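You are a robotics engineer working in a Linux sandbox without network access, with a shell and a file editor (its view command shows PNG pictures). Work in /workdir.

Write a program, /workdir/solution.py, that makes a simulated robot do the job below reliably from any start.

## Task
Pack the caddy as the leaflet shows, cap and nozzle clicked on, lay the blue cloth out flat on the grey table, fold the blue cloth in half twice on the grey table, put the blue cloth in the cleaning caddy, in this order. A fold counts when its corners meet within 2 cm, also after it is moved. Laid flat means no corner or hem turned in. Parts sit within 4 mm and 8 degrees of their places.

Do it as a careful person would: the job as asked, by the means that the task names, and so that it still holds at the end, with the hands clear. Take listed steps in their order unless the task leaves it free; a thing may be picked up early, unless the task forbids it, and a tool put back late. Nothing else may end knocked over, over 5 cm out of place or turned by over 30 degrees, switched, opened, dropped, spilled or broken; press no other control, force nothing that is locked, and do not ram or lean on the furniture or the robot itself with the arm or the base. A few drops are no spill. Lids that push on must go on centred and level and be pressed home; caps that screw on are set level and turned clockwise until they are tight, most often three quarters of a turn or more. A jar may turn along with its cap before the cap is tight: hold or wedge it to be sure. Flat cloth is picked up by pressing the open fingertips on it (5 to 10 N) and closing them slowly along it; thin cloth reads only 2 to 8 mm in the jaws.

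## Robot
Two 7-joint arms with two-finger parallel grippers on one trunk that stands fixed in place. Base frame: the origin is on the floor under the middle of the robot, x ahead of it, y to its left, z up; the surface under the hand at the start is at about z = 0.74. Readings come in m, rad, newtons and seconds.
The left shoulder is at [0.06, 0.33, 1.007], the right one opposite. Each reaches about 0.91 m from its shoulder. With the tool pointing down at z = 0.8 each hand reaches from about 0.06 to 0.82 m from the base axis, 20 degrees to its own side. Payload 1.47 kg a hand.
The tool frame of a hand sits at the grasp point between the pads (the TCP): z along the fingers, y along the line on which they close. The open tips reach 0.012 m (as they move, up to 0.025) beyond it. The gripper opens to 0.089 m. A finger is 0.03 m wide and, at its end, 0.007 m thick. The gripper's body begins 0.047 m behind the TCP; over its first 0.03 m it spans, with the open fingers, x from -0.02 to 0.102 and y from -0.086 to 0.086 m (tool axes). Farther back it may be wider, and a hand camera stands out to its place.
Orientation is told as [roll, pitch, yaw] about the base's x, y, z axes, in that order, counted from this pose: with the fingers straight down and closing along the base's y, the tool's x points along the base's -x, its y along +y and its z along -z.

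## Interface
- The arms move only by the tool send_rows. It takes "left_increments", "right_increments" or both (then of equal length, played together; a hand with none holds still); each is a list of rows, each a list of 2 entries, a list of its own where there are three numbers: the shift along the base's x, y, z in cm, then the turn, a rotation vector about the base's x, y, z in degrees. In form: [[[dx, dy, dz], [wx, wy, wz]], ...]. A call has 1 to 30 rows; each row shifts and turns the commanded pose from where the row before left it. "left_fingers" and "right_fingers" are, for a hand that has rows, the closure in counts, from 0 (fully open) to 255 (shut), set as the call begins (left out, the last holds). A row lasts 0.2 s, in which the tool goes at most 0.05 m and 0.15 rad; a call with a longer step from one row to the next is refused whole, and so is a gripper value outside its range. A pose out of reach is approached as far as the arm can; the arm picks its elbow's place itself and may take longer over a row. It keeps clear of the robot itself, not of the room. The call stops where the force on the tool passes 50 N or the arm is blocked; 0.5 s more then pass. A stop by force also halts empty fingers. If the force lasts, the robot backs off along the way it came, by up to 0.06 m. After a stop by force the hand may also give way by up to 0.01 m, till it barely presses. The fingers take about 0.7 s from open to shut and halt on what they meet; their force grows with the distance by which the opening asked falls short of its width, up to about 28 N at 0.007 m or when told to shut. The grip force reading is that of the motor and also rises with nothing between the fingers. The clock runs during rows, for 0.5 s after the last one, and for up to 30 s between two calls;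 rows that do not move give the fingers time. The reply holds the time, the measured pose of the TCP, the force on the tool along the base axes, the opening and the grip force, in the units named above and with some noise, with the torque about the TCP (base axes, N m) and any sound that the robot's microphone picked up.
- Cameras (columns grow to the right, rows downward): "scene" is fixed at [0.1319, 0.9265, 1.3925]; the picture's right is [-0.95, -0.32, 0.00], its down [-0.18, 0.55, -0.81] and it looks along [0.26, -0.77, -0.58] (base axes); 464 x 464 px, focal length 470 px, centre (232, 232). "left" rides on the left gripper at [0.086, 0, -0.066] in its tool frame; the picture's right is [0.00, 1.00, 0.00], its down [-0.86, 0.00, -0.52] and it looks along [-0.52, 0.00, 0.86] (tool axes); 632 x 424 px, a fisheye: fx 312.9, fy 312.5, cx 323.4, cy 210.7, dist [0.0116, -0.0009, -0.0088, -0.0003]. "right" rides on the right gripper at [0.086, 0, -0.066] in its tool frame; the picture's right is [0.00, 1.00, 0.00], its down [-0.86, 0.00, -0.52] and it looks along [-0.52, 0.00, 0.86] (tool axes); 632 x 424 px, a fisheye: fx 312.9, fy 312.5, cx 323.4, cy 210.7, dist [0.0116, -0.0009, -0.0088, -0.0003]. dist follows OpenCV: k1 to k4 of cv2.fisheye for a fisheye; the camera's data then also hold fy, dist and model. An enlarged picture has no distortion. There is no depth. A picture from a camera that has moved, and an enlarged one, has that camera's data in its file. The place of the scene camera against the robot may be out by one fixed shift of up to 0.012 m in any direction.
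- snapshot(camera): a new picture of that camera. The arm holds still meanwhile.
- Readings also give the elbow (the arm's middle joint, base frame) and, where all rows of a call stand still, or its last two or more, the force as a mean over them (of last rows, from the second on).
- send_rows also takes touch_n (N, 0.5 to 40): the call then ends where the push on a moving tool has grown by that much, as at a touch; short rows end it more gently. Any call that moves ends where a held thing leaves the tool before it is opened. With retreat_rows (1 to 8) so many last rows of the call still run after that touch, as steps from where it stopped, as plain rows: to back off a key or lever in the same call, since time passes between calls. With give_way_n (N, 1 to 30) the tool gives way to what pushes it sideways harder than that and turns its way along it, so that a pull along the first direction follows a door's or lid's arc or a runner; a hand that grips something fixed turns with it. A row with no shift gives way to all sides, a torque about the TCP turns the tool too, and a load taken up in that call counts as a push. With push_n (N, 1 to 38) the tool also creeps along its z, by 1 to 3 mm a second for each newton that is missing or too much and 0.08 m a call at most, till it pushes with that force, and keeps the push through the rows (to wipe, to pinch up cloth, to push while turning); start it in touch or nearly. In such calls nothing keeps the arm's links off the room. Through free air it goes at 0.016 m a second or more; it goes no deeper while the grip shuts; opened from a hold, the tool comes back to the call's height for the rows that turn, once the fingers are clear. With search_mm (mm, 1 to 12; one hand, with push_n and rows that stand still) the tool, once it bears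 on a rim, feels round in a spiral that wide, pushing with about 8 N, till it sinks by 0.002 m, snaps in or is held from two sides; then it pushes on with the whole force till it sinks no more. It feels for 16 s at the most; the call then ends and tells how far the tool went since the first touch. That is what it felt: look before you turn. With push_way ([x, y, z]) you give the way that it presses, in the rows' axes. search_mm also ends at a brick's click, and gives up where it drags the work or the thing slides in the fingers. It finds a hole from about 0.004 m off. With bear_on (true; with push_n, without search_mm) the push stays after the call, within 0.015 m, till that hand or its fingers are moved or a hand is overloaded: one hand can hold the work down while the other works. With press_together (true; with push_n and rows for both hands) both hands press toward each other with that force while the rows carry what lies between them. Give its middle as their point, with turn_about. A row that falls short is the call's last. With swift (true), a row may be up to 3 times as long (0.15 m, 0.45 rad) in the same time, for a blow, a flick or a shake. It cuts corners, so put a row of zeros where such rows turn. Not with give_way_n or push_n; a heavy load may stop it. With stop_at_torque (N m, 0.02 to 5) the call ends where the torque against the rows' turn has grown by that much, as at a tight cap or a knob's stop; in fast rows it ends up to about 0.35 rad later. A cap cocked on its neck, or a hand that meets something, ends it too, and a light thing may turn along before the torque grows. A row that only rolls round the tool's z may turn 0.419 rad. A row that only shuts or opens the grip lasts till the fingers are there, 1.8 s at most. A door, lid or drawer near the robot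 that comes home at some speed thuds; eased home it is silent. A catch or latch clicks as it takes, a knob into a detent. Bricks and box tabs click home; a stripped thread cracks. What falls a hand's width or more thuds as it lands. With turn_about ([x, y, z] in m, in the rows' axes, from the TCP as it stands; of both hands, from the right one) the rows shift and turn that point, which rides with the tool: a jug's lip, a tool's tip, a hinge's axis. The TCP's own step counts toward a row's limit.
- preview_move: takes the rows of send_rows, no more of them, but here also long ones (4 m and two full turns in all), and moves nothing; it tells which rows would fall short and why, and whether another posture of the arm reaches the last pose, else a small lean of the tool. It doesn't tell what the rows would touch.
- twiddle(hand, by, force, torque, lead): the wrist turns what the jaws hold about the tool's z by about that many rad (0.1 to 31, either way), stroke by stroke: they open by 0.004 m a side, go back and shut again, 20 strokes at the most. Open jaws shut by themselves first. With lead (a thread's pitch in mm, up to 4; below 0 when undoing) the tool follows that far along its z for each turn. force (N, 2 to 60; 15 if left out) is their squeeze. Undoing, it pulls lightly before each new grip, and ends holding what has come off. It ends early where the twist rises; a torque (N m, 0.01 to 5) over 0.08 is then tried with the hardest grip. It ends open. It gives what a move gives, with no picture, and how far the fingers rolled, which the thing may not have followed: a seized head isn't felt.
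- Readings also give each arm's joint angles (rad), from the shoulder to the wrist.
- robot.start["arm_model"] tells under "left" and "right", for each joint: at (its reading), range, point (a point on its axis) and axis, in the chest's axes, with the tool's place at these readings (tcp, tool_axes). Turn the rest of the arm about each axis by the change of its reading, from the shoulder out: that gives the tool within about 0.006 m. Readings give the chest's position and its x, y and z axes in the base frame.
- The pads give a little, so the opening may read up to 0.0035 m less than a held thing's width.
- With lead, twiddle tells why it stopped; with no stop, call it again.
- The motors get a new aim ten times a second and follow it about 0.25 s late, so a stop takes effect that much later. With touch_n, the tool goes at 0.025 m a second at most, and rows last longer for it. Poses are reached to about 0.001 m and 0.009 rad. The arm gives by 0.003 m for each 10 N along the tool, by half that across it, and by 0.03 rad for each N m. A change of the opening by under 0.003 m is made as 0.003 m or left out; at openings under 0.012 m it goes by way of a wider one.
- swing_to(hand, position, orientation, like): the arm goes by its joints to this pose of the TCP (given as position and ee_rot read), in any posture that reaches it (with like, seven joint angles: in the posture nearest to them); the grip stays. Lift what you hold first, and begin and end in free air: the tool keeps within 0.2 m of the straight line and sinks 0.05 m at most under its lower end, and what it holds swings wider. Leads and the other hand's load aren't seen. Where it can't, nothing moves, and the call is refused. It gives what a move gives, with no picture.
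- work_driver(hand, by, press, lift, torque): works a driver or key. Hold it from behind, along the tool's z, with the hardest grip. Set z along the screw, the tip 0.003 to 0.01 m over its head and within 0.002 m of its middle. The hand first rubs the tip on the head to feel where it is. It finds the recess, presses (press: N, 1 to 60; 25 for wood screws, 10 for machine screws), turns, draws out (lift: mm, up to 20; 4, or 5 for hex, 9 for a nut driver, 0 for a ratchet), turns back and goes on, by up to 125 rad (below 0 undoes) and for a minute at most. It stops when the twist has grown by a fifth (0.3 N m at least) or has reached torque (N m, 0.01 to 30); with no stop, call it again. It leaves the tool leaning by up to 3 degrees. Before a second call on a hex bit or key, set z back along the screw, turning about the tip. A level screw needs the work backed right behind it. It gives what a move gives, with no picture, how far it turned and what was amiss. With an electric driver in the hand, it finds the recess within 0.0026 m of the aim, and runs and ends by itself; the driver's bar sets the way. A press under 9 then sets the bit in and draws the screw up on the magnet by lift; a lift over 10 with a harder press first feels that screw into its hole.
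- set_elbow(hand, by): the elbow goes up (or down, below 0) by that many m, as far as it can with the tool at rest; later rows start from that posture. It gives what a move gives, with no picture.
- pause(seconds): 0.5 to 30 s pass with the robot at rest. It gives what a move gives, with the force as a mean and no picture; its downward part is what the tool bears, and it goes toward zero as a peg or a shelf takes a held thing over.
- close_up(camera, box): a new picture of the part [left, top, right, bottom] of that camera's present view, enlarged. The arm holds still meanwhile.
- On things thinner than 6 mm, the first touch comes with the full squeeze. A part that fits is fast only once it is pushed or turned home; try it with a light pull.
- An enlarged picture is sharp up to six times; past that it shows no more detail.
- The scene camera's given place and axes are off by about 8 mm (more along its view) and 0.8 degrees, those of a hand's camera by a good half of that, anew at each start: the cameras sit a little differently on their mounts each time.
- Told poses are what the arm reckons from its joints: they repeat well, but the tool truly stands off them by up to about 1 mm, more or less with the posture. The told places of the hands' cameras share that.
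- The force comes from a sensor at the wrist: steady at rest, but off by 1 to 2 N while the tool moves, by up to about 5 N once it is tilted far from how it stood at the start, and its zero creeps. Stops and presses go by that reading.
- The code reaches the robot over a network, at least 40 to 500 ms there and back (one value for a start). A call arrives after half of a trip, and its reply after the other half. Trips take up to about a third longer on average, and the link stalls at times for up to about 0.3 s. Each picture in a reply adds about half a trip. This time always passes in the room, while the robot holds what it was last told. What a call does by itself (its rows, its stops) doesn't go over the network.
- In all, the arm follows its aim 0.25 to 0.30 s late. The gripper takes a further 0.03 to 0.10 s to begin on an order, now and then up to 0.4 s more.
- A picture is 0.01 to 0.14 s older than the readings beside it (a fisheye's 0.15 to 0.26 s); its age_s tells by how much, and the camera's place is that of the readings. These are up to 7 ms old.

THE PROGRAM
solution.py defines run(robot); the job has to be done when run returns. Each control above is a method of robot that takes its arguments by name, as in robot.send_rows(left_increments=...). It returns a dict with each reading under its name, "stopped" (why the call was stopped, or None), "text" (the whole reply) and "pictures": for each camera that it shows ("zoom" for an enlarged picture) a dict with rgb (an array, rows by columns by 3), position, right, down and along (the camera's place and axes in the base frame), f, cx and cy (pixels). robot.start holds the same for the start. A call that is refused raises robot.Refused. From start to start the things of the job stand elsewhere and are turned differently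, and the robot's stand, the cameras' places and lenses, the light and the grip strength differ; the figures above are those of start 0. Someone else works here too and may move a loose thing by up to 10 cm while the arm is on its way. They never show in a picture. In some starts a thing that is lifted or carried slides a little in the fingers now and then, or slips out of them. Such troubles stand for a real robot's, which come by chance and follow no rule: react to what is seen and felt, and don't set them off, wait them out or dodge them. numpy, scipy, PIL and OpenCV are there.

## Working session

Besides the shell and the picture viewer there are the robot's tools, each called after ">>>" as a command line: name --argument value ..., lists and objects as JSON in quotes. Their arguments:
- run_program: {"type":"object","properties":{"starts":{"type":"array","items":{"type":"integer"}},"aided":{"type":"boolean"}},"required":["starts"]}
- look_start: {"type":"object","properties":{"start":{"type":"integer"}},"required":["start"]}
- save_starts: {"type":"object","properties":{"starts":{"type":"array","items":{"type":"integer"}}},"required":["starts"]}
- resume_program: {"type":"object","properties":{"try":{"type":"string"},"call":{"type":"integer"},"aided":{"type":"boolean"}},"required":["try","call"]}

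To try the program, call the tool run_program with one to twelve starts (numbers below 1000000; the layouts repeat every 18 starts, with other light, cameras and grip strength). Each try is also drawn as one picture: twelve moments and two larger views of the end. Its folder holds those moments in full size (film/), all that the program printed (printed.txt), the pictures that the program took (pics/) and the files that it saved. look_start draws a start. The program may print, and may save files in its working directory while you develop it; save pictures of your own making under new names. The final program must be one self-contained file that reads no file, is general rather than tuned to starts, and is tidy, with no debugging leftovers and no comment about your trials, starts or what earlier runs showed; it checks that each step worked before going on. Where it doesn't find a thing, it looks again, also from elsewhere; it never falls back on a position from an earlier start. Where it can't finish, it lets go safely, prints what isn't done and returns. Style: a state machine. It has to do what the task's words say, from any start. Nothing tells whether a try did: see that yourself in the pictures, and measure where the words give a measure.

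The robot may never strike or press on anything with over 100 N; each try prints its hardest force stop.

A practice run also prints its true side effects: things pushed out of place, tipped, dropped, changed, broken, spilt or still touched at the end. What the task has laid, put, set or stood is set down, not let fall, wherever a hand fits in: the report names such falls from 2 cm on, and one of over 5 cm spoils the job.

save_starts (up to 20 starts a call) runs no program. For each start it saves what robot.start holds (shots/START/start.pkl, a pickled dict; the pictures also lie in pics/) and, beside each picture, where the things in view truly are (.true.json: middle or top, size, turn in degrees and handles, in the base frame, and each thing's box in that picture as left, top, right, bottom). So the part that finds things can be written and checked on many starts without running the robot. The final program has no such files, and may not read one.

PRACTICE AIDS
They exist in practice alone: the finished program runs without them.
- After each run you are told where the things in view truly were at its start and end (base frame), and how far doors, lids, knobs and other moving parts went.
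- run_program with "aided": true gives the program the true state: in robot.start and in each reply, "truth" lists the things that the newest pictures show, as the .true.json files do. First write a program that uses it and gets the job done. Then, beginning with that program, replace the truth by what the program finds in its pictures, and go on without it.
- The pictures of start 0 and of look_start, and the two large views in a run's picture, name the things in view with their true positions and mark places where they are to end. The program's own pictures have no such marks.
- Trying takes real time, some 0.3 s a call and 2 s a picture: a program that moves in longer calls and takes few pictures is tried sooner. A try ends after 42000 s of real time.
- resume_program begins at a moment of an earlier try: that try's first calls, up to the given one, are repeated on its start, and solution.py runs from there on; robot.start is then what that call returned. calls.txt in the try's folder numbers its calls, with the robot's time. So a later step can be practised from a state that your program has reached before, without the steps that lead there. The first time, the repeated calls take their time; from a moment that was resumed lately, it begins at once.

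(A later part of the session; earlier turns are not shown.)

```bash
cd /workdir && cat t/cf.py; cat t/ed.py; cat src/dev.py src/dev2.py; cat t/sq.py
```

```text
exec(open('t/ld.py').read())
import re
for f in sorted(glob.glob('runs/04[0-9]*/log.txt')):
    run=f.split('/')[1]; L=open(f).read(); V=None
    for m in re.finditer(r'held nominal cap s\S+ \[(.*?)\] t(\S+) .*? T(\d+) \| fit cap s(\S+) .*\n(?:[^#].*\n)*#(\d+)',L):
        try: V=V or views(run); v,T=V[int(m.group(5))]
        except Exception: continue
        p=Placed(CAP,np.array(m.group(1).split(),float),UP)
        print(run[:3]+run[9:],m.group(5),'T'+m.group(3),'s'+m.group(4),'low' if v.tool[1][2,2]>-.62 else '',open_end_shows(p,v),end=' | ')
def sub(f,a,b,n=1):
    s=open(f).read(); assert s.count(a)>=1,(f,a); open(f,'w').write(s.replace(a,b) if n==0 else s.replace(a,b,n))
def func(f,name,new):
    """replace a def (method or function) by new text"""
    import re
    s=open(f).read(); m=re.search(r'^( *)def %s\('%name,s,re.M); assert m,(f,name); ind=len(m.group(1)); lines=s[m.start():].split('\n'); k=1
    while k<len(lines) and (not lines[k].strip() or len(lines[k])-len(lines[k].lstrip())>ind): k+=1
    while not lines[k-1].strip(): k-=1
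    open(f,'w').write(s[:m.start()]+new.strip('\n')+'\n'+'\n'.join(lines[k:]))
A,B,C,D,E,F,G,H=['/workdir/src/'+n+'.py' for n in('a_base','b_sight','c_parts','d_room','e_plan','f_cloth','g_pack','h_fold')]

# ---- dev helpers
import time, pickle, traceback
np.set_printoptions(precision=4,suppress=True,linewidth=220)
_LOG=open('log.txt','w'); _T0=time.time(); _N=[0]; _CALLS=[]; _LAST=[None]
def say(*a):
    print(*a,file=_LOG); _LOG.flush()
_call=Body.call
def _logged(self,name,**k):
    r=_call(self,name,**k); _N[0]+=1; _LAST[0]=r
    _CALLS.append((_N[0],name,k,{a:b for a,b in r.items() if a not in('pictures',)},None))
    if r.get('stopped'): say('   #%d %s STOP %s'%(_N[0],name,r['stopped'][:110]))
    extra=[l for l in r['text'].split('\n') if not l.startswith(('left_','right_','chest','time_s','left joints','right joints','taken')) and 'of its own' not in l and 'stops so far' not in l and l[:40]!=(r.get('stopped') or '')[:40] and l.strip()]
    if extra: say('   #%d %s TEXT %s'%(_N[0],name,' | '.join(extra)[:300]))
    return r
Body.call=_logged
def show(b,tag,hands=HANDS):
    r=b.reading
    say('#%d t=%.1f real=%.0f %s'%(_N[0],r['time_s'],time.time()-_T0,tag),*['| %s %s F%s gap %.4f gf %.0f'%(h[0],r[h+'_position'],r[h+'_force'],r[h+'_finger_gap'],r[h+'_grip_force']) for h in hands])
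def truth(name,r=None):
    for t in (r or _LAST[0]).get('truth',[]):
        if t['name']==name and 'centre' in t: return t
def zoom(b,cam,point,half):
    v=View(b.robot.start['pictures'][cam]); u=v.pixels(point)
    if cam!='scene':
        p0,R0=np.array(b.robot.start[cam+'_position']),Rotation.from_euler('xyz',b.robot.start[cam+'_ee_rot']).as_matrix()@TOOL_DOWN
        p,R=b.pose(cam); u=v.pixels(p0+R0@R.T@(np.asarray(point)-p))
    H,W=v.rgb.shape[:2]; u=np.clip(u,half,[W-half,H-half])
    return b.call('close_up',camera=cam,box=[int(u[0]-half),int(u[1]-half),int(u[0]+half),int(u[1]+half)])
def dump(): pickle.dump(_CALLS,open('calls.pkl','wb'))
import os
START=int(os.getcwd().split('start')[-1].split('_')[0])
def layout(robot):
    c=truth('blue cloth',robot.start)['centre']
    C=[[0.446,-0.007],[0.441,0.025],[0.444,-0.023],[0.359,-0.024],[0.41,0.029],[0.45,0.09],[0.413,-0.066],[0.484,-0.026],[0.444,-0.012],[0.418,0.067],[0.441,0.042],[0.369,-0.01],[0.493,-0.031],[0.392,-0.056],[0.391,0.142],[0.462,0.008],[0.454,-0.088],[0.444,-0.077]]
    return int(np.argmin(np.linalg.norm(np.array(C)-c[:2],axis=1)))
def run(robot):
    try: experiment(robot)
    except Exception: say(traceback.format_exc()); print(traceback.format_exc()[-300:])
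    dump()

# ---- dev wrappers
TN={SPRAY:'screen spray',BLOWER:'air blower',CAP:'spray cap',NOZZLE:'blower nozzle',BRUSH:'keyboard brush'}
def mm(v): return np.round(1000*np.asarray(v),1)
def err(p):
    t=truth(TN[p.part]) if p is not None else None
    if p is None: return 'None'
    return '%s s%.2f %s t%.1f'%(p.part.name,p.score,p.centre,np.degrees(p.tilt))+(' ERR%s T%d'%(mm(p.centre-t['centre']),t['tilt']) if t else '')
_VIEWS=[]
def wrap(cls,name,after):
    f=getattr(cls,name)
    def g(self,*a,**k):
        r=f(self,*a,**k); after(self,r,*a,**k); return r
    g.__name__=name; setattr(cls,name,g)
def hold(h): return 'az%d ln%d c%.2f o%d'%(np.degrees(azimuth_of(np.cross(UP,h.R[:,1])))%360,np.degrees(np.arctan2(h.R[2,0],-h.R[2,2])),h.cost,1000*h.opening)
def trip(t): return 'NO PLAN' if t is None else '%s g%d/%d %.2f: %s > %s'%(t.hand,np.degrees(t.grip.slant),1000*t.grip.height,t.cost,hold(t.pick),hold(t.place))+(' FINAL' if t.final else ' @%.2f,%.2f'%tuple(t.target.centre[:2]))
wrap(Packer,'plan',lambda s,r:say('      plan',trip(r)))
wrap(Packer,'see_part',lambda s,r,*a:say('      see',err(r)))
_sh=Packer.see_held
def _see_held(s,v):
    n=s.in_hand(); r=_sh(s,v); say('      held nominal',err(n),'| fit',err(r),'d_tool',mm((r.centre-n.centre)@v.tool[1]),'dang %.1f'%np.degrees(angle(r.axis,n.axis))); return r
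Packer.see_held=_see_held
wrap(Packer,'press',lambda s,r,h,f,*a,**k:say('      press',f,k,'z %.4f'%s.body.at(h)[2],'F',s.body.force(h),'gap %.1f'%(1000*s.body.gap(h)),s.clicked,(truth(TN[s.part]) or {}).get('centre')))
wrap(Worker,'change_posture',lambda s,r,h,*a:say('      change_posture',h,s.body.at(h),s.body.joints(h)))
def _seat(s,r,v):
    t=truth('cleaning caddy'); l=s.room.slabs[CADDY]; line='      seat %s caddy s%.2f'%(r,l.score)
    if t and s.part in HOLES: line+=' hole ERR%s'%mm(l.place([*HOLES[s.part][:2],0])-Laid(CADDY,at_height(t['centre'],.769),np.radians(t['yaw'])).place([*HOLES[s.part][:2],0]))
    if s.part in BASES: line+=' base '+err(s.room.parts[BASES[s.part][0]])
    say(line)
wrap(Packer,'see_seat',_seat)
wrap(Packer,'feel_down',lambda s,r,h,*a:say('      down %.1f'%(1000*r),'F',s.body.force(h)))
wrap(Packer,'is_seated',lambda s,r,p:say('      seated',r,err(p),'off',mm(p.centre-seat_of(p.part,s.room).centre)) if np.linalg.norm(p.centre-seat_of(p.part,s.room).centre)<.05 else None)
wrap(Worker,'see_slab',lambda s,r,slab,v:say('      slab',slab.colour,r,*([s.room.slabs[slab].centre,round(np.degrees(s.room.slabs[slab].yaw)),'%.2f'%s.room.slabs[slab].score] if r else [])))
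wrap(Worker,'see_parts',lambda s,r,v:say('      parts',' | '.join(err(p) for k,p in s.room.parts.items() if k not in s.room.packed)))
wrap(Cameras,'calibrate',lambda s,r,h:say('      calib',h,mm(s.mounts[h][:3]),np.degrees(s.mounts[h][3:]).round(2),'met %.2f'%r[1],s.greys[h]))
def _travel(s,r,goals,*a,**k):
    for h,(p,R) in goals.items():
        if not r: say('      NOT ARRIVED',h,mm(s.body.at(h)-p),'q',s.body.joints(h),'want',s.body.arms[h].posture(p,R))
wrap(Worker,'travel',_travel)
def _look(s,v,h,*a,**k): _VIEWS.append((_N[0],h,v.tool,v.gap,s.mounts[h],s.greys[h],_LAST[0].get('truth')))
wrap(Cameras,'look',_look)
LIMIT=[480,70,4]
def drive(job,state):
    try:
        while state:
            h=job.trip.hand if getattr(job,'trip',None) else 'left'; b=job.body
            say('#%d t=%.1f real=%.0f %s %s | %s %s gap %.1f'%(_N[0],b.reading['time_s'],time.time()-_T0,state.__name__.upper(),getattr(job.part,'name',''),h[0],b.at(h),1000*b.gap(h)))
            if b.reading['time_s']>LIMIT[0] or sum(job.attempts.values())>LIMIT[1] or any(v>LIMIT[2] for k,v in job.attempts.items() if k.startswith('find')): raise GiveUp('dev limit %s'%dict(job.attempts))
            state=state()
    except GiveUp as e: say('GIVEUP',e); print('GIVEUP',e)
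    finally: pickle.dump(_VIEWS,open('views.pkl','wb'))
import re,sys,glob
AB={'FIND_CORNERS':'fc','TAKE_HEM':'T','HANG_CLOTH':'','DRAW_OUT':'','CHECK_FLAT':'flat','FIRST_FOLD':'F1','LAY_HALF':'h','CLOSE_FIRST_FOLD':'','CHECK_FIRST_FOLD':'c1','SECOND_FOLD':'F2','CLOSE_SECOND_FOLD':'','CHECK_SECOND_FOLD':'c2','PUSH_TO_EDGE':'edge','TAKE_FOLDED':'take','HOIST_FOLDED':'','STOW_FOLDED':'stow','CHECK_STOWED':'end','FINISH':'','AFTER_PACKING':''}
for f in sorted(glob.glob('runs/%s*/log.txt'%sys.argv[1]),key=lambda f:(f.split('_')[0],int(re.search(r'start(\d+)',f).group(1)))):
    L=open(f).read(); out=[]; i=L.find('AFTER_PACKING'); R=L[:i] if i>0 else L
    from collections import Counter
    c=Counter(re.findall(r'real=\d+ (\w+) (\w+)',R)); odd=['%s.%s%d'%(k[1][:3],k[0][:5].lower(),v) for k,v in c.items() if (k[0] in('MAKE_ROOM','PRESS_HOME','PART_DROPPED','FIND_SEAT','FIND_BASE','REPLAN_CARRY') or (k[0] in('FIND_PART','SEAT_PART') and v>1) or (k[0]=='GRASP_PART' and v>2))]
    for m in re.finditer(r'#\d+ t=(\d+) real=\d+ (\w+) gaps(.*)|(inset 30)|choose \w+ .*? out (-?\d+)|(GIVEUP.{0,40})',L[max(i-30,0):]):
        if m.group(4): out.append('i30'); continue
        if m.group(6): out.append(m.group(6)); continue
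        if m.group(5): out.append(('P' if "'P'" in m.group(0) else 'W')+('-' if abs(int(m.group(5)))>90 else '+')); continue
        a=AB.get(m.group(2),m.group(2).lower()); rest=m.group(3); t=m.group(1)
        if m.group(2)=='AFTER_PACKING': a='t'+t
        if a=='flat': a+=(re.search(r'open (\S+)',rest) or [0,''])[1][1:]
        if a=='c1': a+='(%s)'%','.join(re.search(r'MISS (\d+) (\d+)',rest).groups()) if 'MISS' in rest else '(?)'
        if a in('c2','end','take'): a+='(%s)'%'/'.join(re.search(r'xy (\d+) 3d (\d+)',rest).groups()) if 'SPREAD' in rest else '(?)'
        if a and a not in('T',): out.append(a)
    s=int(re.search(r'start(\d+)',f).group(1))
    print('%d(L%d)'%(s,s%18),*odd,'|',*out,'t'+t if out else '')
```

```bash
cd /workdir && cat src/h_fold.py src/i_run.py
```

```text
# ---------------------------------------------------------------- folding the cloth

STEPS = ("pack the caddy", "lay the cloth out flat", "fold the cloth once", "fold the cloth twice", "put the cloth in the caddy")


class Folder(Packer):
    """The states that lay the cloth flat, fold it twice and put it in the caddy."""

    def __init__(self, robot):
        super().__init__(robot)
        self.hem = self.quad = self.flap = self.open_side = self.overhanging = None
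        self.pinches, self.lower_corners, self.misleading = {}, {}, []
        self.cloth_centre, self.shear, self.steps_done = np.array([0.44, 0.0, TABLE]), 0.0, 0

    def after_packing(self):
        self.steps_done = 1
        if self.room.cloth.any():
            self.cloth_centre = GRID[self.room.cloth].mean(0)
        return self.find_corners

    def go(self, routes, step=Body.STEP, gap=None, **options):
        gaps = None if gap is None else dict.fromkeys(routes, gap)
        return self.body.follow(self.body.through(routes, step), gaps, **options)

    def shift(self, hands, shifts, step=Body.STEP, gap=None, **options):
        """Moves the hands through places that are given from where each of them is."""
        return self.go({hand: [(self.body.at(hand) + shift, None) for shift in shifts] for hand in hands}, step, gap, **options)

    def holds_cloth(self, hands):
        return all(0.0008 < self.body.gap(hand) < 0.016 for hand in hands)

    def planner(self):
        return ClothPlanner(self.body, self.room)

    def outline(self, hand, point, radius):
        return Outline(self.cameras.look(hand, point + radius * SPOKES, 0.0))

    def note_cloth(self, outline):
        """Takes the cloth's place from an outline, and tells whether that is where it was expected."""
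        before = self.cloth_centre
        if outline.area > 0.005:
            self.cloth_centre = at_height(outline.points.mean(0), TABLE)
            self.room.cloth = paint(np.zeros(GRID.shape[:2], np.float32), outline.points, 1) > 0
        return outline.area > 0.005 and np.linalg.norm(self.cloth_centre - before) < 0.06

    def look_at_folded(self, radius):
        """The cloth's four sides as seen from straight above; the other hand meanwhile looks where the caddy is."""
        for _ in range(3):
            x, y, _ = self.cloth_centre
            caddy = self.room.slabs[CADDY].centre
            self.travel({"left": overhead(max(x, 0.32), y, 0.99 + radius, 20), "right": overhead(caddy[0], min(caddy[1], y - 0.33))},
                        gaps=dict.fromkeys(HANDS, FULL_GAP))
            outline = self.outline("left", self.cloth_centre, radius)
            if outline.seen.mean() < 0.9:
                outline = Outline(self.cameras.look("left"))
            if self.note_cloth(outline):
                break
        self.see_slab(CADDY, self.cameras.look("right"))
        return outline.quad

    def hover(self, poses, gap=FULL_GAP):
        return self.travel({hand: (at_height(p, 0.86), R) for hand, (p, R) in poses.items()}, gaps=dict.fromkeys(poses, gap))

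    def see_pinch(self, hand, pinch, within):
        return self.outline(hand, pinch.point, within + 0.045).pinch_near(pinch, within)

    def still_there(self, hand, corner):
        """Whether a close look shows a corner of the folded cloth where it was."""
        points = self.outline(hand, corner.point, 0.07).points
        return np.linalg.norm(points[(points @ corner.outward).argmax()] - corner.point) < 0.025

    def trust(self, pinch):
        """A place's score, less for each time that a try near it came to nothing."""
        return pinch.score - 0.5 * sum(np.linalg.norm(pinch.point - point) < 0.015 for point in self.misleading)

    def find_corners(self):
        """Looks at the crumpled cloth from both sides, and picks two places on one hem to lift it by."""
        self.attempt("find two corners of the cloth", 12)
        x, y, _ = self.cloth_centre
        self.room.cloth_top, self.steps_done = TABLE + 0.075, 1
        self.travel({hand: overhead(x, y + 0.15 * side, 1.14, 22) for hand, side in SIDE.items()},
                    gaps=dict.fromkeys(HANDS, FULL_GAP))
        wide = {hand: self.cameras.look(hand) for hand in HANDS}
        self.see_slab(CADDY, wide["right"])
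        self.see_slab(BOARD, wide["left"])
        whole = max((Outline(view) for view in wide.values()), key=lambda outline: outline.area)
        if not self.note_cloth(whole):
            return self.find_corners if whole.area > 0.005 else self.find_cloth
        planner = self.planner()
        if planner.flat_place(1)[1] < 0.006 and BOARD in self.room.slabs and not self.attempts["make room for the cloth"]:
            return self.widen_gap
        return self.choose_hem(planner, {hand: Outline(self.cameras.look(hand, whole.points[::10], 0.02)) for hand in HANDS})

    def whole_hems(self, outlines):
        """Pairs of corners, with how likely each is the two ends of a hem that runs counter-clockwise (1)
        or clockwise (-1) from the right hand's to the left hand's."""
        outline = outlines["left"]
        for left, right, way in product(*(outlines[hand].corners[:5] for hand in HANDS), (1, -1)):
            start, apart = outline.index_of(right.point), np.linalg.norm(left.point - right.point)
            length = way * (outline.index_of(left.point) - start) % len(outline.points)
            if 250 < length < 400 and 0.15 < apart < CLOTH_SIDE + 0.02 and left.point[1] > right.point[1] - 0.08:
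                pinches = {"left": left.pinch(left.edges[int(way < 0)]), "right": right.pinch(right.edges[int(way > 0)])}
                trusts, straight = [self.trust(pinch) for pinch in pinches.values()], apart > max(0.32, length / 1100)
                wheeled = abs(unit(left.point - right.point)[0])
                merit = (min(trusts) + 0.3 * sum(trusts) + (0.6 - 0.6 * wheeled if straight else -0.3 - 0.6 * (way < 0))
                         - 50 * max(outline.hollow(start, way * length) - 0.012, 0) - 0.02 * max(length - 365, 0))
                yield merit, way, pinches, 0.135

    def part_hems(self, outlines):
        """Corners, each with a place some way along a hem that leads off from it, and how likely that is one free hem."""
        for (hand, outline), way in product(outlines.items(), (1, -1)):
            spin = -SIDE[hand] * way
            for corner, length in product(outline.corners[:3], range(150, 300, 10)):
                start = outline.index_of(corner.point)
                held, short = corner.pinch(corner.edges[int(spin > 0)]), outline.hem_at(start + spin * length, spin)
                if short and (held.point - short.point)[1] * SIDE[hand] > -0.05:
                    merit = (self.trust(held) + self.trust(short) + length / 400 + 0.3 - 0.4 * (way < 0)
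                             - 40 * max(outline.hollow(start, spin * length) - 0.005, 0))
                    yield 0.2 * merit, way, {hand: held, other(hand): short}, max(0.0004 * length, 0.08)

    def choose_hem(self, planner, outlines):
        """Takes the likeliest hem that the hands can get at and lift, and finds where it is to be laid;
        the cloth is first drawn clear where the only good ones lie too close to something."""
        places, crowded = {}, None
        hems = sorted([*self.whole_hems(outlines), *self.part_hems(outlines)], key=lambda hem: -hem[0])
        for merit, way, pinches, half in hems[:80]:
            if crowded and merit < 0.9:
                break
            short_hand = next((hand for hand in HANDS if not pinches[hand].at_corner), None)
            if way not in places:
                places[way], _ = planner.flat_place(way)
            self.hem, self.pinches = replace(places[way], half=half, short_hand=short_hand), pinches
            poses, _ = holding_poses(pinches)
            routes = {hand: [pinches[hand].pose()] + route for hand, route in hoisting(poses, self.hem).items()}
            if hands_apart(poses) > 0.025 and planner.ease([routes], 0.04, 0.11)[0] > 0.02:
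                return self.take_hem
            free = {hand: pinch for hand, pinch in pinches.items() if planner.free_run(*pinch.pose(), np.zeros((1, 3)))}
            if len(free) == 1 and merit > 0.33 and not crowded and self.attempts["draw the cloth clear"] < 3:
                crowded = self.hem, free
        if crowded is None:
            return self.find_corners
        self.hem, self.pinches = crowded
        return self.draw_clear

    def draw_clear(self):
        """Presses the fingertips on the place that is free, and draws the cloth towards that hand's side."""
        self.attempt("draw the cloth clear", 3)
        (hand, pinch), = self.pinches.items()
        p, R = pinch.pose(0.02, -0.008)
        shifts = np.linspace(0, 0.085, 18)[:, None] * unit(SIDE[hand] * self.hem.line + 2 * (self.hem.middle - self.cloth_centre))
        way = shifts[max(self.planner().free_run(p, R, shifts) - 1, 0)]
        if self.hover({hand: (p, R)}, 0.02) and self.see_pinch(hand, pinch, 0.025):
            self.go({hand: [(p + z * UP, R) for z in (0.06, 0.03, 0.008)]}, 0.02)
            self.go({hand: [(p, R)] * 3}, push_n=5)
            self.shift([hand], [way], 0.008, push_n=5)
            self.shift([hand], [0.02 * UP, 0.08 * UP], 0.02)
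            self.cloth_centre = self.cloth_centre + way / 2
        return self.find_corners

    def find_cloth(self):
        x, y = LOOKOUTS[self.attempt("find the cloth", 6) % len(LOOKOUTS)]
        self.note_cloth(Outline(self.look_down_on(x, y)))
        return self.find_corners

    def widen_gap(self):
        """Pushes the end of the board that is in the cloth's way a little aside."""
        self.attempt("make room for the cloth", 1)
        board = self.room.slabs[BOARD]
        side = np.sign(board.own(self.room.slabs[CADDY].centre)[0])
        self.push_board(side, {along: 5 * board.place([0, along, 0])[1] for along in (-0.11, -0.08, 0.08, 0.11)}, 0.06)
        return self.find_corners

    def pinch_hem(self, pinches):
        """Pinches those places after a close look, and tells whether all are then held; if not, none is."""
        todo = {hand: pinch for hand, pinch in pinches.items() if not self.holds_cloth([hand])}
        for gap, outside, within in ((0.04, 0.005, 0.025), (0.05, 0.01, 0.04)):
            if not self.hover({hand: pinch.pose() for hand, pinch in todo.items()}, gap):
                break
            seen = {hand: self.see_pinch(hand, pinch, within) for hand, pinch in todo.items()}
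            if None in seen.values():
                self.misleading += [todo[hand].point for hand in todo if seen[hand] is None]
                break
            poses = {hand: pinch.pose(gap, outside) for hand, pinch in seen.items()}
            self.go({hand: [(p + 0.06 * UP, R), (p + 0.03 * UP, R), (p + 0.008 * UP, R)] for hand, (p, R) in poses.items()}, 0.02)
            self.go({hand: [pose] * 3 for hand, pose in poses.items()}, push_n=7)
            self.shift(seen, [0.0005 * UP] * 2, gap=0)
            todo = {hand: seen[hand] for hand in seen if not self.holds_cloth([hand])}
            if not todo:
                return True
            self.shift(todo, [0.02 * UP, 0.06 * UP], 0.02)
        self.misleading += [pinch.point for pinch in todo.values()]
        for hand in set(pinches) - set(todo):
            self.body.move(hand, at_height(self.body.at(hand), 0.803), step=0.02)
            self.let_cloth_go([hand], pinches[hand].out)
        return False

    def let_cloth_go(self, hands, out):
        """Opens while moving outward, so that the pinched pleat unrolls."""
        self.shift(hands, [0.05 * out, 0.05 * out + 0.03 * UP], 0.025, 0.05)

    def take_hem(self):
        poses, first = holding_poses(self.pinches)
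        if first is not None:
            if not self.pinch_hem({first: self.pinches[first]}):
                return self.find_corners
            self.shift([first], [poses[first][0] - self.pinches[first].pose()[0]], 0.02)
        return self.hang_cloth if self.pinch_hem(self.pinches) else self.find_corners

    def hang_cloth(self):
        """Lifts the cloth till it hangs free, and stretches the hem between the hands."""
        self.attempt("lay the cloth flat", 7)
        self.go(hoisting({hand: self.body.pose(hand) for hand in HANDS}, self.hem))
        self.go(replace(self.hem, half=0.175).routes(LAYING[:1]), touch_n=2)
        return self.draw_out

    def draw_out(self):
        """Draws the hanging cloth out over the table; one that is held short of a corner goes that much less to that side."""
        half = np.linalg.norm(self.body.at("left") - self.body.at("right")) / 2 - 0.002
        aside = SIDE.get(self.hem.short_hand, 0) * (half - Hem.half) * self.hem.line
        self.go(replace(self.hem, middle=self.hem.middle + aside, half=half).routes(LAYING), 0.035)
        self.let_cloth_go(HANDS, self.hem.out)
        self.cloth_centre, self.misleading = self.hem.middle, []
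        return self.check_flat

    def check_flat(self):
        self.quad = self.look_at_folded(0.24)
        if self.quad is None or not self.quad.is_flat(0.009 + 0.0015 * self.attempts["lay the cloth flat"]):
            return self.find_corners
        self.room.cloth_top, self.steps_done = TABLE + 0.03, 2
        return self.first_fold

    def first_fold(self):
        """Lifts the cloth by its near hem and lays half of it down, turned so that the hands can later take an end."""
        self.attempt("fold the cloth", 5)
        out = self.quad.normal(-heading(0))
        line = np.cross(out, UP)
        self.hem = self.planner().strip_place()
        corners = {hand: self.quad.corner(out + side * line) for hand, side in SIDE.items()}
        far = [self.quad.corner(side * line - out).point for side in SIDE.values()]
        self.shear = (corners["left"].point + corners["right"].point - far[0] - far[1]) @ unit(far[0] - far[1]) / 2
        self.pinches = {hand: corners[hand].pinch(-side * line) for hand, side in SIDE.items()}
        if self.shear < 0:
            self.pinches["left"].inset = LIMP_INSET
        if not self.pinch_hem(self.pinches):
            return self.check_flat
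        self.hem.half = np.linalg.norm(self.body.at("left") - self.body.at("right")) / 2
        lifted = Hem(self.quad.centre, line, out, self.hem.half)
        rising, turning = lifted.routes([(0.07, 1.0), (0.04, HANG + 0.01)]), wheeling(lifted.poses(0.04, HANG + 0.01), self.hem.poses(*HALVING[0]))
        self.go({hand: [(self.body.at(hand) + 0.03 * UP, None)] + rising[hand] + turning[hand] for hand in HANDS}, 0.035)
        return self.lay_half

    def lay_half(self):
        """Drags the lower hem over the table till its corners trail, lays half of the cloth down and looks where they
        lie; it is lifted again if one of them is turned in."""
        hem, tries = self.hem, self.attempt("lay half of the cloth down", 15)
        self.body.still(HANDS, 2)
        self.go(hem.routes(HALVING[1:]), 0.03)
        if not self.holds_cloth(HANDS):
            return self.put_cloth_down
        self.lower_corners, whole = {}, True
        for hand, side in SIDE.items():
            expected = Corner(hem.middle + side * CLOTH_SIDE / 2 * hem.line, np.array([-hem.out, -side * hem.line]))
            outline = self.outline(hand, expected.point, 0.09)
            seen = outline.square_corner(expected, 0.05)
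            self.lower_corners[hand] = (seen or expected).point
            whole &= seen is not None and outline.distance_to(seen.point) < 0.013
        if whole or tries % 3 == 0:
            return self.close_first_fold
        self.go(hem.routes([(-0.1, 0.95), (0.0, 1.1), HALVING[0]]), 0.035)
        return self.lay_half

    def put_cloth_down(self):
        """Lets a cloth that one hand has lost down on the table, to be laid out anew."""
        self.go({hand: [(at_height(self.body.at(hand), 0.815), None)] for hand in HANDS}, 0.03)
        self.let_cloth_go(HANDS, self.hem.out)
        self.cloth_centre = self.hem.middle
        return self.find_corners

    def close_first_fold(self):
        """Brings the held corners down on the lower ones, sharing out the cloth's skew; the lower layer is left
        standing out a little at the far end."""
        targets = [self.lower_corners[hand] + self.shear / 2 * side * self.hem.out
                   + (max(self.shear / 2, 0.002) - side * self.pinches[hand].inset) * self.hem.line for hand, side in SIDE.items()]
        line = unit(at_height(targets[0] - targets[1], 0))
        self.hem = Hem(np.mean(targets, axis=0), line, np.cross(UP, line), self.hem.half)
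        self.go(self.hem.routes([(-0.057, 0.825), (-0.045, 0.81)]), 0.02)
        self.let_cloth_go(HANDS, self.hem.out)
        self.cloth_centre, self.open_side = self.hem.middle - CLOTH_SIDE / 4 * self.hem.out, self.hem.out
        return self.check_first_fold

    def check_first_fold(self):
        self.quad = self.look_at_folded(0.22)
        if self.quad is None or not self.quad.measures(CLOTH_SIDE + 0.004, CLOTH_SIDE / 2, 0.022):
            return self.find_corners
        self.steps_done, self.open_side = 3, self.quad.normal(self.open_side)
        return self.second_fold

    def second_fold(self):
        """Ploughs up both layers at the far end, with the outer fingers on the table."""
        self.attempt("fold the cloth again", 6)
        end, gap = self.quad.normal(np.cross(UP, self.open_side)), 0.048
        corner, across = self.quad.corner(self.open_side + 2 * end), np.cross(end, UP)
        lean = turn(np.radians(4) * np.cross(UP, end))
        tips = {hand: (at_height(place + 0.005 * end, TABLE + 0.0003), lean @ tool_axes(azimuth_of(camera)))
                for hand, (place, camera) in side_by_side(corner.point, end, across).items()}
        poses = {hand: (by_tip(tip, R, gap, end), R) for hand, (tip, R) in tips.items()}
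        self.hover({hand: (p + (0.02 if hand == "right" else 0.1) * R[:, 0], R) for hand, (p, R) in poses.items()})
        if not self.still_there("right", corner):
            return self.check_first_fold
        self.go({hand: [(p + 0.07 * UP, R), (p + 0.012 * UP, R), (p + 0.003 * UP, R)] for hand, (p, R) in poses.items()}, 0.025, gap)
        if not all(self.body.is_at(hand, p + 0.003 * UP, R, 0.006) for hand, (p, R) in poses.items()):
            self.shift(HANDS, [0.08 * UP])
            return self.check_first_fold
        self.go({hand: [(p - 0.001 * UP, R)] * 3 for hand, (p, R) in poses.items()}, push_n=5)
        for share in (2 / 3, 1 / 3):
            self.shift(HANDS, [-gap / 6 * end], gap=share * gap, push_n=5)
        self.shift(HANDS, [-0.005 * end + 0.001 * UP] * 2, gap=0)
        if not self.holds_cloth(HANDS):
            self.shift(HANDS, [np.zeros(3), 0.02 * end + 0.01 * UP, 0.02 * end + 0.06 * UP], 0.02, 0.03)
            return self.check_first_fold
        self.flap = (corner, end)
        return self.close_second_fold

    def close_second_fold(self):
        """Turns the end over, looks whether the strip has slid meanwhile, and wipes the held hems down on the near ones.
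        The flap draws in sideways as it unrolls, so it is carried a little towards the open side."""
        corner, end = self.flap
        across, target = np.cross(end, UP), self.quad.corner(self.open_side - 2 * end)
        goal = target.point + 0.045 * end + ((self.body.at("right") - corner.point) @ across + 0.004) * across
        way = at_height(goal - self.body.at("right"), 0)
        self.shift(HANDS, [share * way + z * UP for share, z in ((0.02, 0.02), (0.2, 0.09), (0.5, 0.12), (0.8, 0.075))], 0.025)
        seen = self.outline("right", target.point, 0.08).square_corner(target, 0.03) or target
        way = at_height(goal + (seen.point - target.point) @ end * end, 0.781) - self.body.at("right")
        self.shift(HANDS, [way + 0.012 * end + 0.015 * UP, way], 0.02)
        self.shift(HANDS, [-0.065 * end, -0.07 * end + 0.03 * UP], 0.02, 0.03)
        self.go({hand: [(self.body.at(hand) + 0.06 * self.body.pose(hand)[1][:, 0] + 0.07 * UP, None)] for hand in HANDS})
        self.cloth_centre = target.point + CLOTH_SIDE / 4 * (end - across)
        return self.check_second_fold

    def check_second_fold(self):
        self.quad = self.look_at_folded(0.15)
        if self.quad is None or not self.quad.measures(CLOTH_SIDE / 2 + 0.003, CLOTH_SIDE / 2 + 0.003, 0.025):
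            return self.find_corners
        self.steps_done, self.open_side = 4, self.quad.normal(self.open_side)
        return self.push_to_edge

    def open_corner(self):
        """The corner of the twice folded cloth at which its own four corners lie."""
        return self.quad.corner(self.open_side + np.cross(self.open_side, UP))

    def push_to_edge(self):
        """The right hand's lower pad waits below the table's edge, and the left hand's open fingers push the folded
        cloth by its far side till its open corner stands out over that pad."""
        self.attempt("bring the cloth to the table's edge", 6)
        corner, forward = self.open_corner().point, self.quad.normal(np.cross(self.open_side, UP))
        back = np.mean([self.quad.corner(side * self.open_side - forward).point for side in (1, -1)], axis=0)
        touch, R = at_height(back - 0.011 * forward, TABLE + tip_length(FULL_GAP) + 0.0015), tool_axes(azimuth_of(-forward))

        def short_of_edge(point, x=NEAR_EDGE - OVERHANG):
            return max((x - point[0]) / forward[0], 0) * forward

        def waiting(y, z=TABLE - 0.0195):
            return under_edge(NEAR_EDGE - 0.006, y + 0.011, z)

        beside = (corner + short_of_edge(corner))[1] - 0.04
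        if not self.travel({"left": (at_height(touch - 0.016 * forward, 0.86), R), "right": waiting(beside, 0.82)},
                           gaps={"left": FULL_GAP, "right": 0.08}):
            return self.check_second_fold
        if not self.still_there("left", self.quad.corner(self.open_side - forward)):
            return self.check_second_fold
        self.go({"left": [(touch - 0.016 * forward + z * UP, R) for z in (0.02, 0.002, 0, 0)],
                 "right": [under_edge(0.191, beside, TABLE + z) for z in (0.015, -0.005)] + [waiting(beside)] * 2}, 0.02)
        push = short_of_edge(corner, NEAR_EDGE + 0.005)
        for _ in range(4):
            touch, corner = touch + push, corner + push
            self.go({"right": [waiting((corner + short_of_edge(corner))[1])], "left": [(touch, R)]}, 0.012 if push[0] < -0.03 else 0.005)
            self.cloth_centre = corner + CLOTH_SIDE / 4 * (-forward - self.open_side)
            corner = self.see_overhang(corner)
            if corner is None:
                break
            push = short_of_edge(corner)
            if push[0] > -0.002:
                self.overhanging = corner
                return self.take_folded
        return self.leave_edge

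    def see_overhang(self, expected):
        """The open corner as the right hand sees it from the side: how near the layers reach, and how far to the right.
        Only what is close to the cloth's bulk counts, since the table's narrow rim may look blue too."""
        view = self.cameras.look("right", expected, 0.05)
        blue, bulk = (cv2.morphologyEx(np.uint8(view.coloured("blue")), cv2.MORPH_OPEN, np.ones((n, n))) for n in (3, 13))
        points = view.on_level(np.argwhere(blue & cv2.dilate(bulk, np.ones((41, 41))))[:, ::-1], CLOTH_LEVEL)
        points = points[np.linalg.norm(points - expected, axis=1) < 0.05]
        if len(points) < 100:
            return None
        x = points[:, 0].min()
        return np.array([x, points[points[:, 0] < x + 0.02, 1].min(), CLOTH_LEVEL])

    def leave_edge(self):
        """Takes the hands up from the table's edge and apart, to look at the folded cloth anew."""
        left, right = (self.body.at(hand) for hand in HANDS)
        self.go({"left": [(left + [0.004, 0, 0.004], None), (at_height(left, 0.87), None), (at_height(left + [0, 0.1, 0], 0.95), None)],
                 "right": [(right + [-0.004, 0, 0.004], None), (at_height(right - [0.004, 0, 0], 0.87), None),
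                           (at_height(right + [0.1, -0.08, 0], 0.95), tool_axes(-np.pi / 2))]}, 0.025)
        return self.check_second_fold

    def take_folded(self):
        """Raises the pad under the open corner, slides it in while the left hand holds against, and takes the four
        layers by their faces; then lifts a little and looks whether one of them has stayed behind."""
        tries, corner = self.attempt("pick up the folded cloth", 4), self.overhanging
        y, inside = corner[1] + 0.011, (NEAR_EDGE + 0.007, corner[1] + 0.011, TABLE + 0.005, 38)
        rising = [(NEAR_EDGE - 0.006, y, TABLE + z, lean) for z, lean in ((-0.019, 30), (-0.004, 33), (0.004, 38))]
        self.go({"right": [under_edge(*station) for station in rising + [inside]]}, 0.005)
        if not self.body.is_at("right", *under_edge(*inside), 0.004):
            return self.leave_edge
        for gap in (0.055, 0.035, 0.018, 0.0):
            self.go({"right": [under_edge(*inside, max(gap, 0.006))]}, gap=gap)
        self.shift(["left"], [[0.012, 0, 0], [0.012, 0, 0.1]], 0.025)
        p, R = self.body.pose("right")
        self.go({"right": [(p + [0.004, 0, 0.02], R), (p + [0.035, 0.012, 0.07], R)]}, 0.015)
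        patch = corner + box_points((0.008, 0.022), (0.006, 0.018), (0, 0), 0.003)
        view = self.cameras.look("right", corner, 0.06)
        if self.holds_cloth(["right"]) and (tries > 2 or not np.nanmean(view.sample(view.coloured("blue"), patch)) > 0.5):
            return self.hoist_folded
        self.go({"right": [(p + [0.012, 0, 0.02], R), (p + [0.008, 0, 0.003], R)]}, 0.015)
        self.shift(["right"], [np.zeros(3), [-0.03, 0, 0.012], [-0.04, 0, 0.08]], 0.015, 0.04)
        return self.leave_edge

    def hoist_folded(self):
        """Lifts the cloth till it hangs by that corner."""
        p, R = self.body.pose("right")
        self.travel({"left": overhead(*LOOKOUTS[0])})
        hanging = p + [0.085, 0, 0.23]
        self.go({"right": [(p + [0.035, 0, 0.06], R), (hanging, tool_axes(-np.pi / 2)),
                           (at_height(hanging, STOWING[0][1]), None)]}, 0.03)
        return self.stow_folded

    def stow_folded(self):
        """Carries the cloth to the caddy, looks whether that is still in its place, and draws the cloth into its tray."""
        self.attempt("find the caddy's tray", 6)
        (route, way), before = self.planner().stowing(), self.room.slabs[CADDY].place(CADDY.outline)
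        self.body.follow({"right": self.body.rows_along("right", self.body.way_round("right", *route[0]), 0.035)})
        self.body.still(["right"], 2)
        if not self.holds_cloth(["right"]):
            return self.find_corners
        view = self.cameras.look("right")
        self.confirm_slab(CADDY, view, view.coloured("blue")) or self.see_slab(CADDY, view)
        if np.abs(self.room.slabs[CADDY].place(CADDY.outline) - before).max() > 0.012:
            return self.stow_folded
        self.go({"right": route}, 0.025)
        if not self.body.is_at("right", *route[-1], 0.015):
            raise GiveUp("the hand doesn't get down into the caddy's tray")
        self.shift(["right"], [0.012 * way + 0.004 * UP, 0.03 * way + 0.03 * UP, 0.03 * way + 0.08 * UP], 0.015, 0.035)
        return self.check_stowed

    def check_stowed(self):
        """Looks whether the cloth lies within the tray and still has its folded size."""
        caddy = self.room.slabs[CADDY]
        tray = caddy.place(CADDY.pockets[0].mean(0))
        self.travel({"right": overhead(*tray[:2], 1.1, 20)}, gaps={"right": FULL_GAP})
        outline = Outline(self.cameras.look("right", tray + 0.17 * SPOKES, 0.0), HOLE_FLOOR + 0.008)
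        beyond = np.abs([caddy.own(point) - CADDY.pockets[0].mean(0) for point in outline.points[::10]]) - np.ptp(CADDY.pockets[0], axis=0) / 2
        if outline.area < 0.7 * (CLOTH_SIDE / 2) ** 2 or beyond[:, :2].max() > 0.015:
            raise GiveUp("the cloth doesn't lie within the caddy's tray")
        self.steps_done = 5
        return self.finish

    def finish(self):
        for hand in HANDS:
            self.park(hand)

    def let_everything_go(self):
        """Lowers what the hands hold till it rests on something, opens them and takes them clear."""
        for hand in (hand for hand in HANDS if 0.0008 < self.body.gap(hand) < 0.055 and self.body.grips(hand)):
            self.body.move(hand, at_height(self.body.at(hand), LOW), step=0.01, touch_n=3)
            self.let_go(hand, FULL_GAP)
        self.finish()


def run(robot):
    job = Folder(robot)
    state = job.look_round
    try:
        while state is not None:
            state = state()
    except (GiveUp, robot.Refused) as reason:
        job.let_everything_go()
        print(f"Stopped: {reason}. Not done: {'; '.join(STEPS[job.steps_done:])}.")
```

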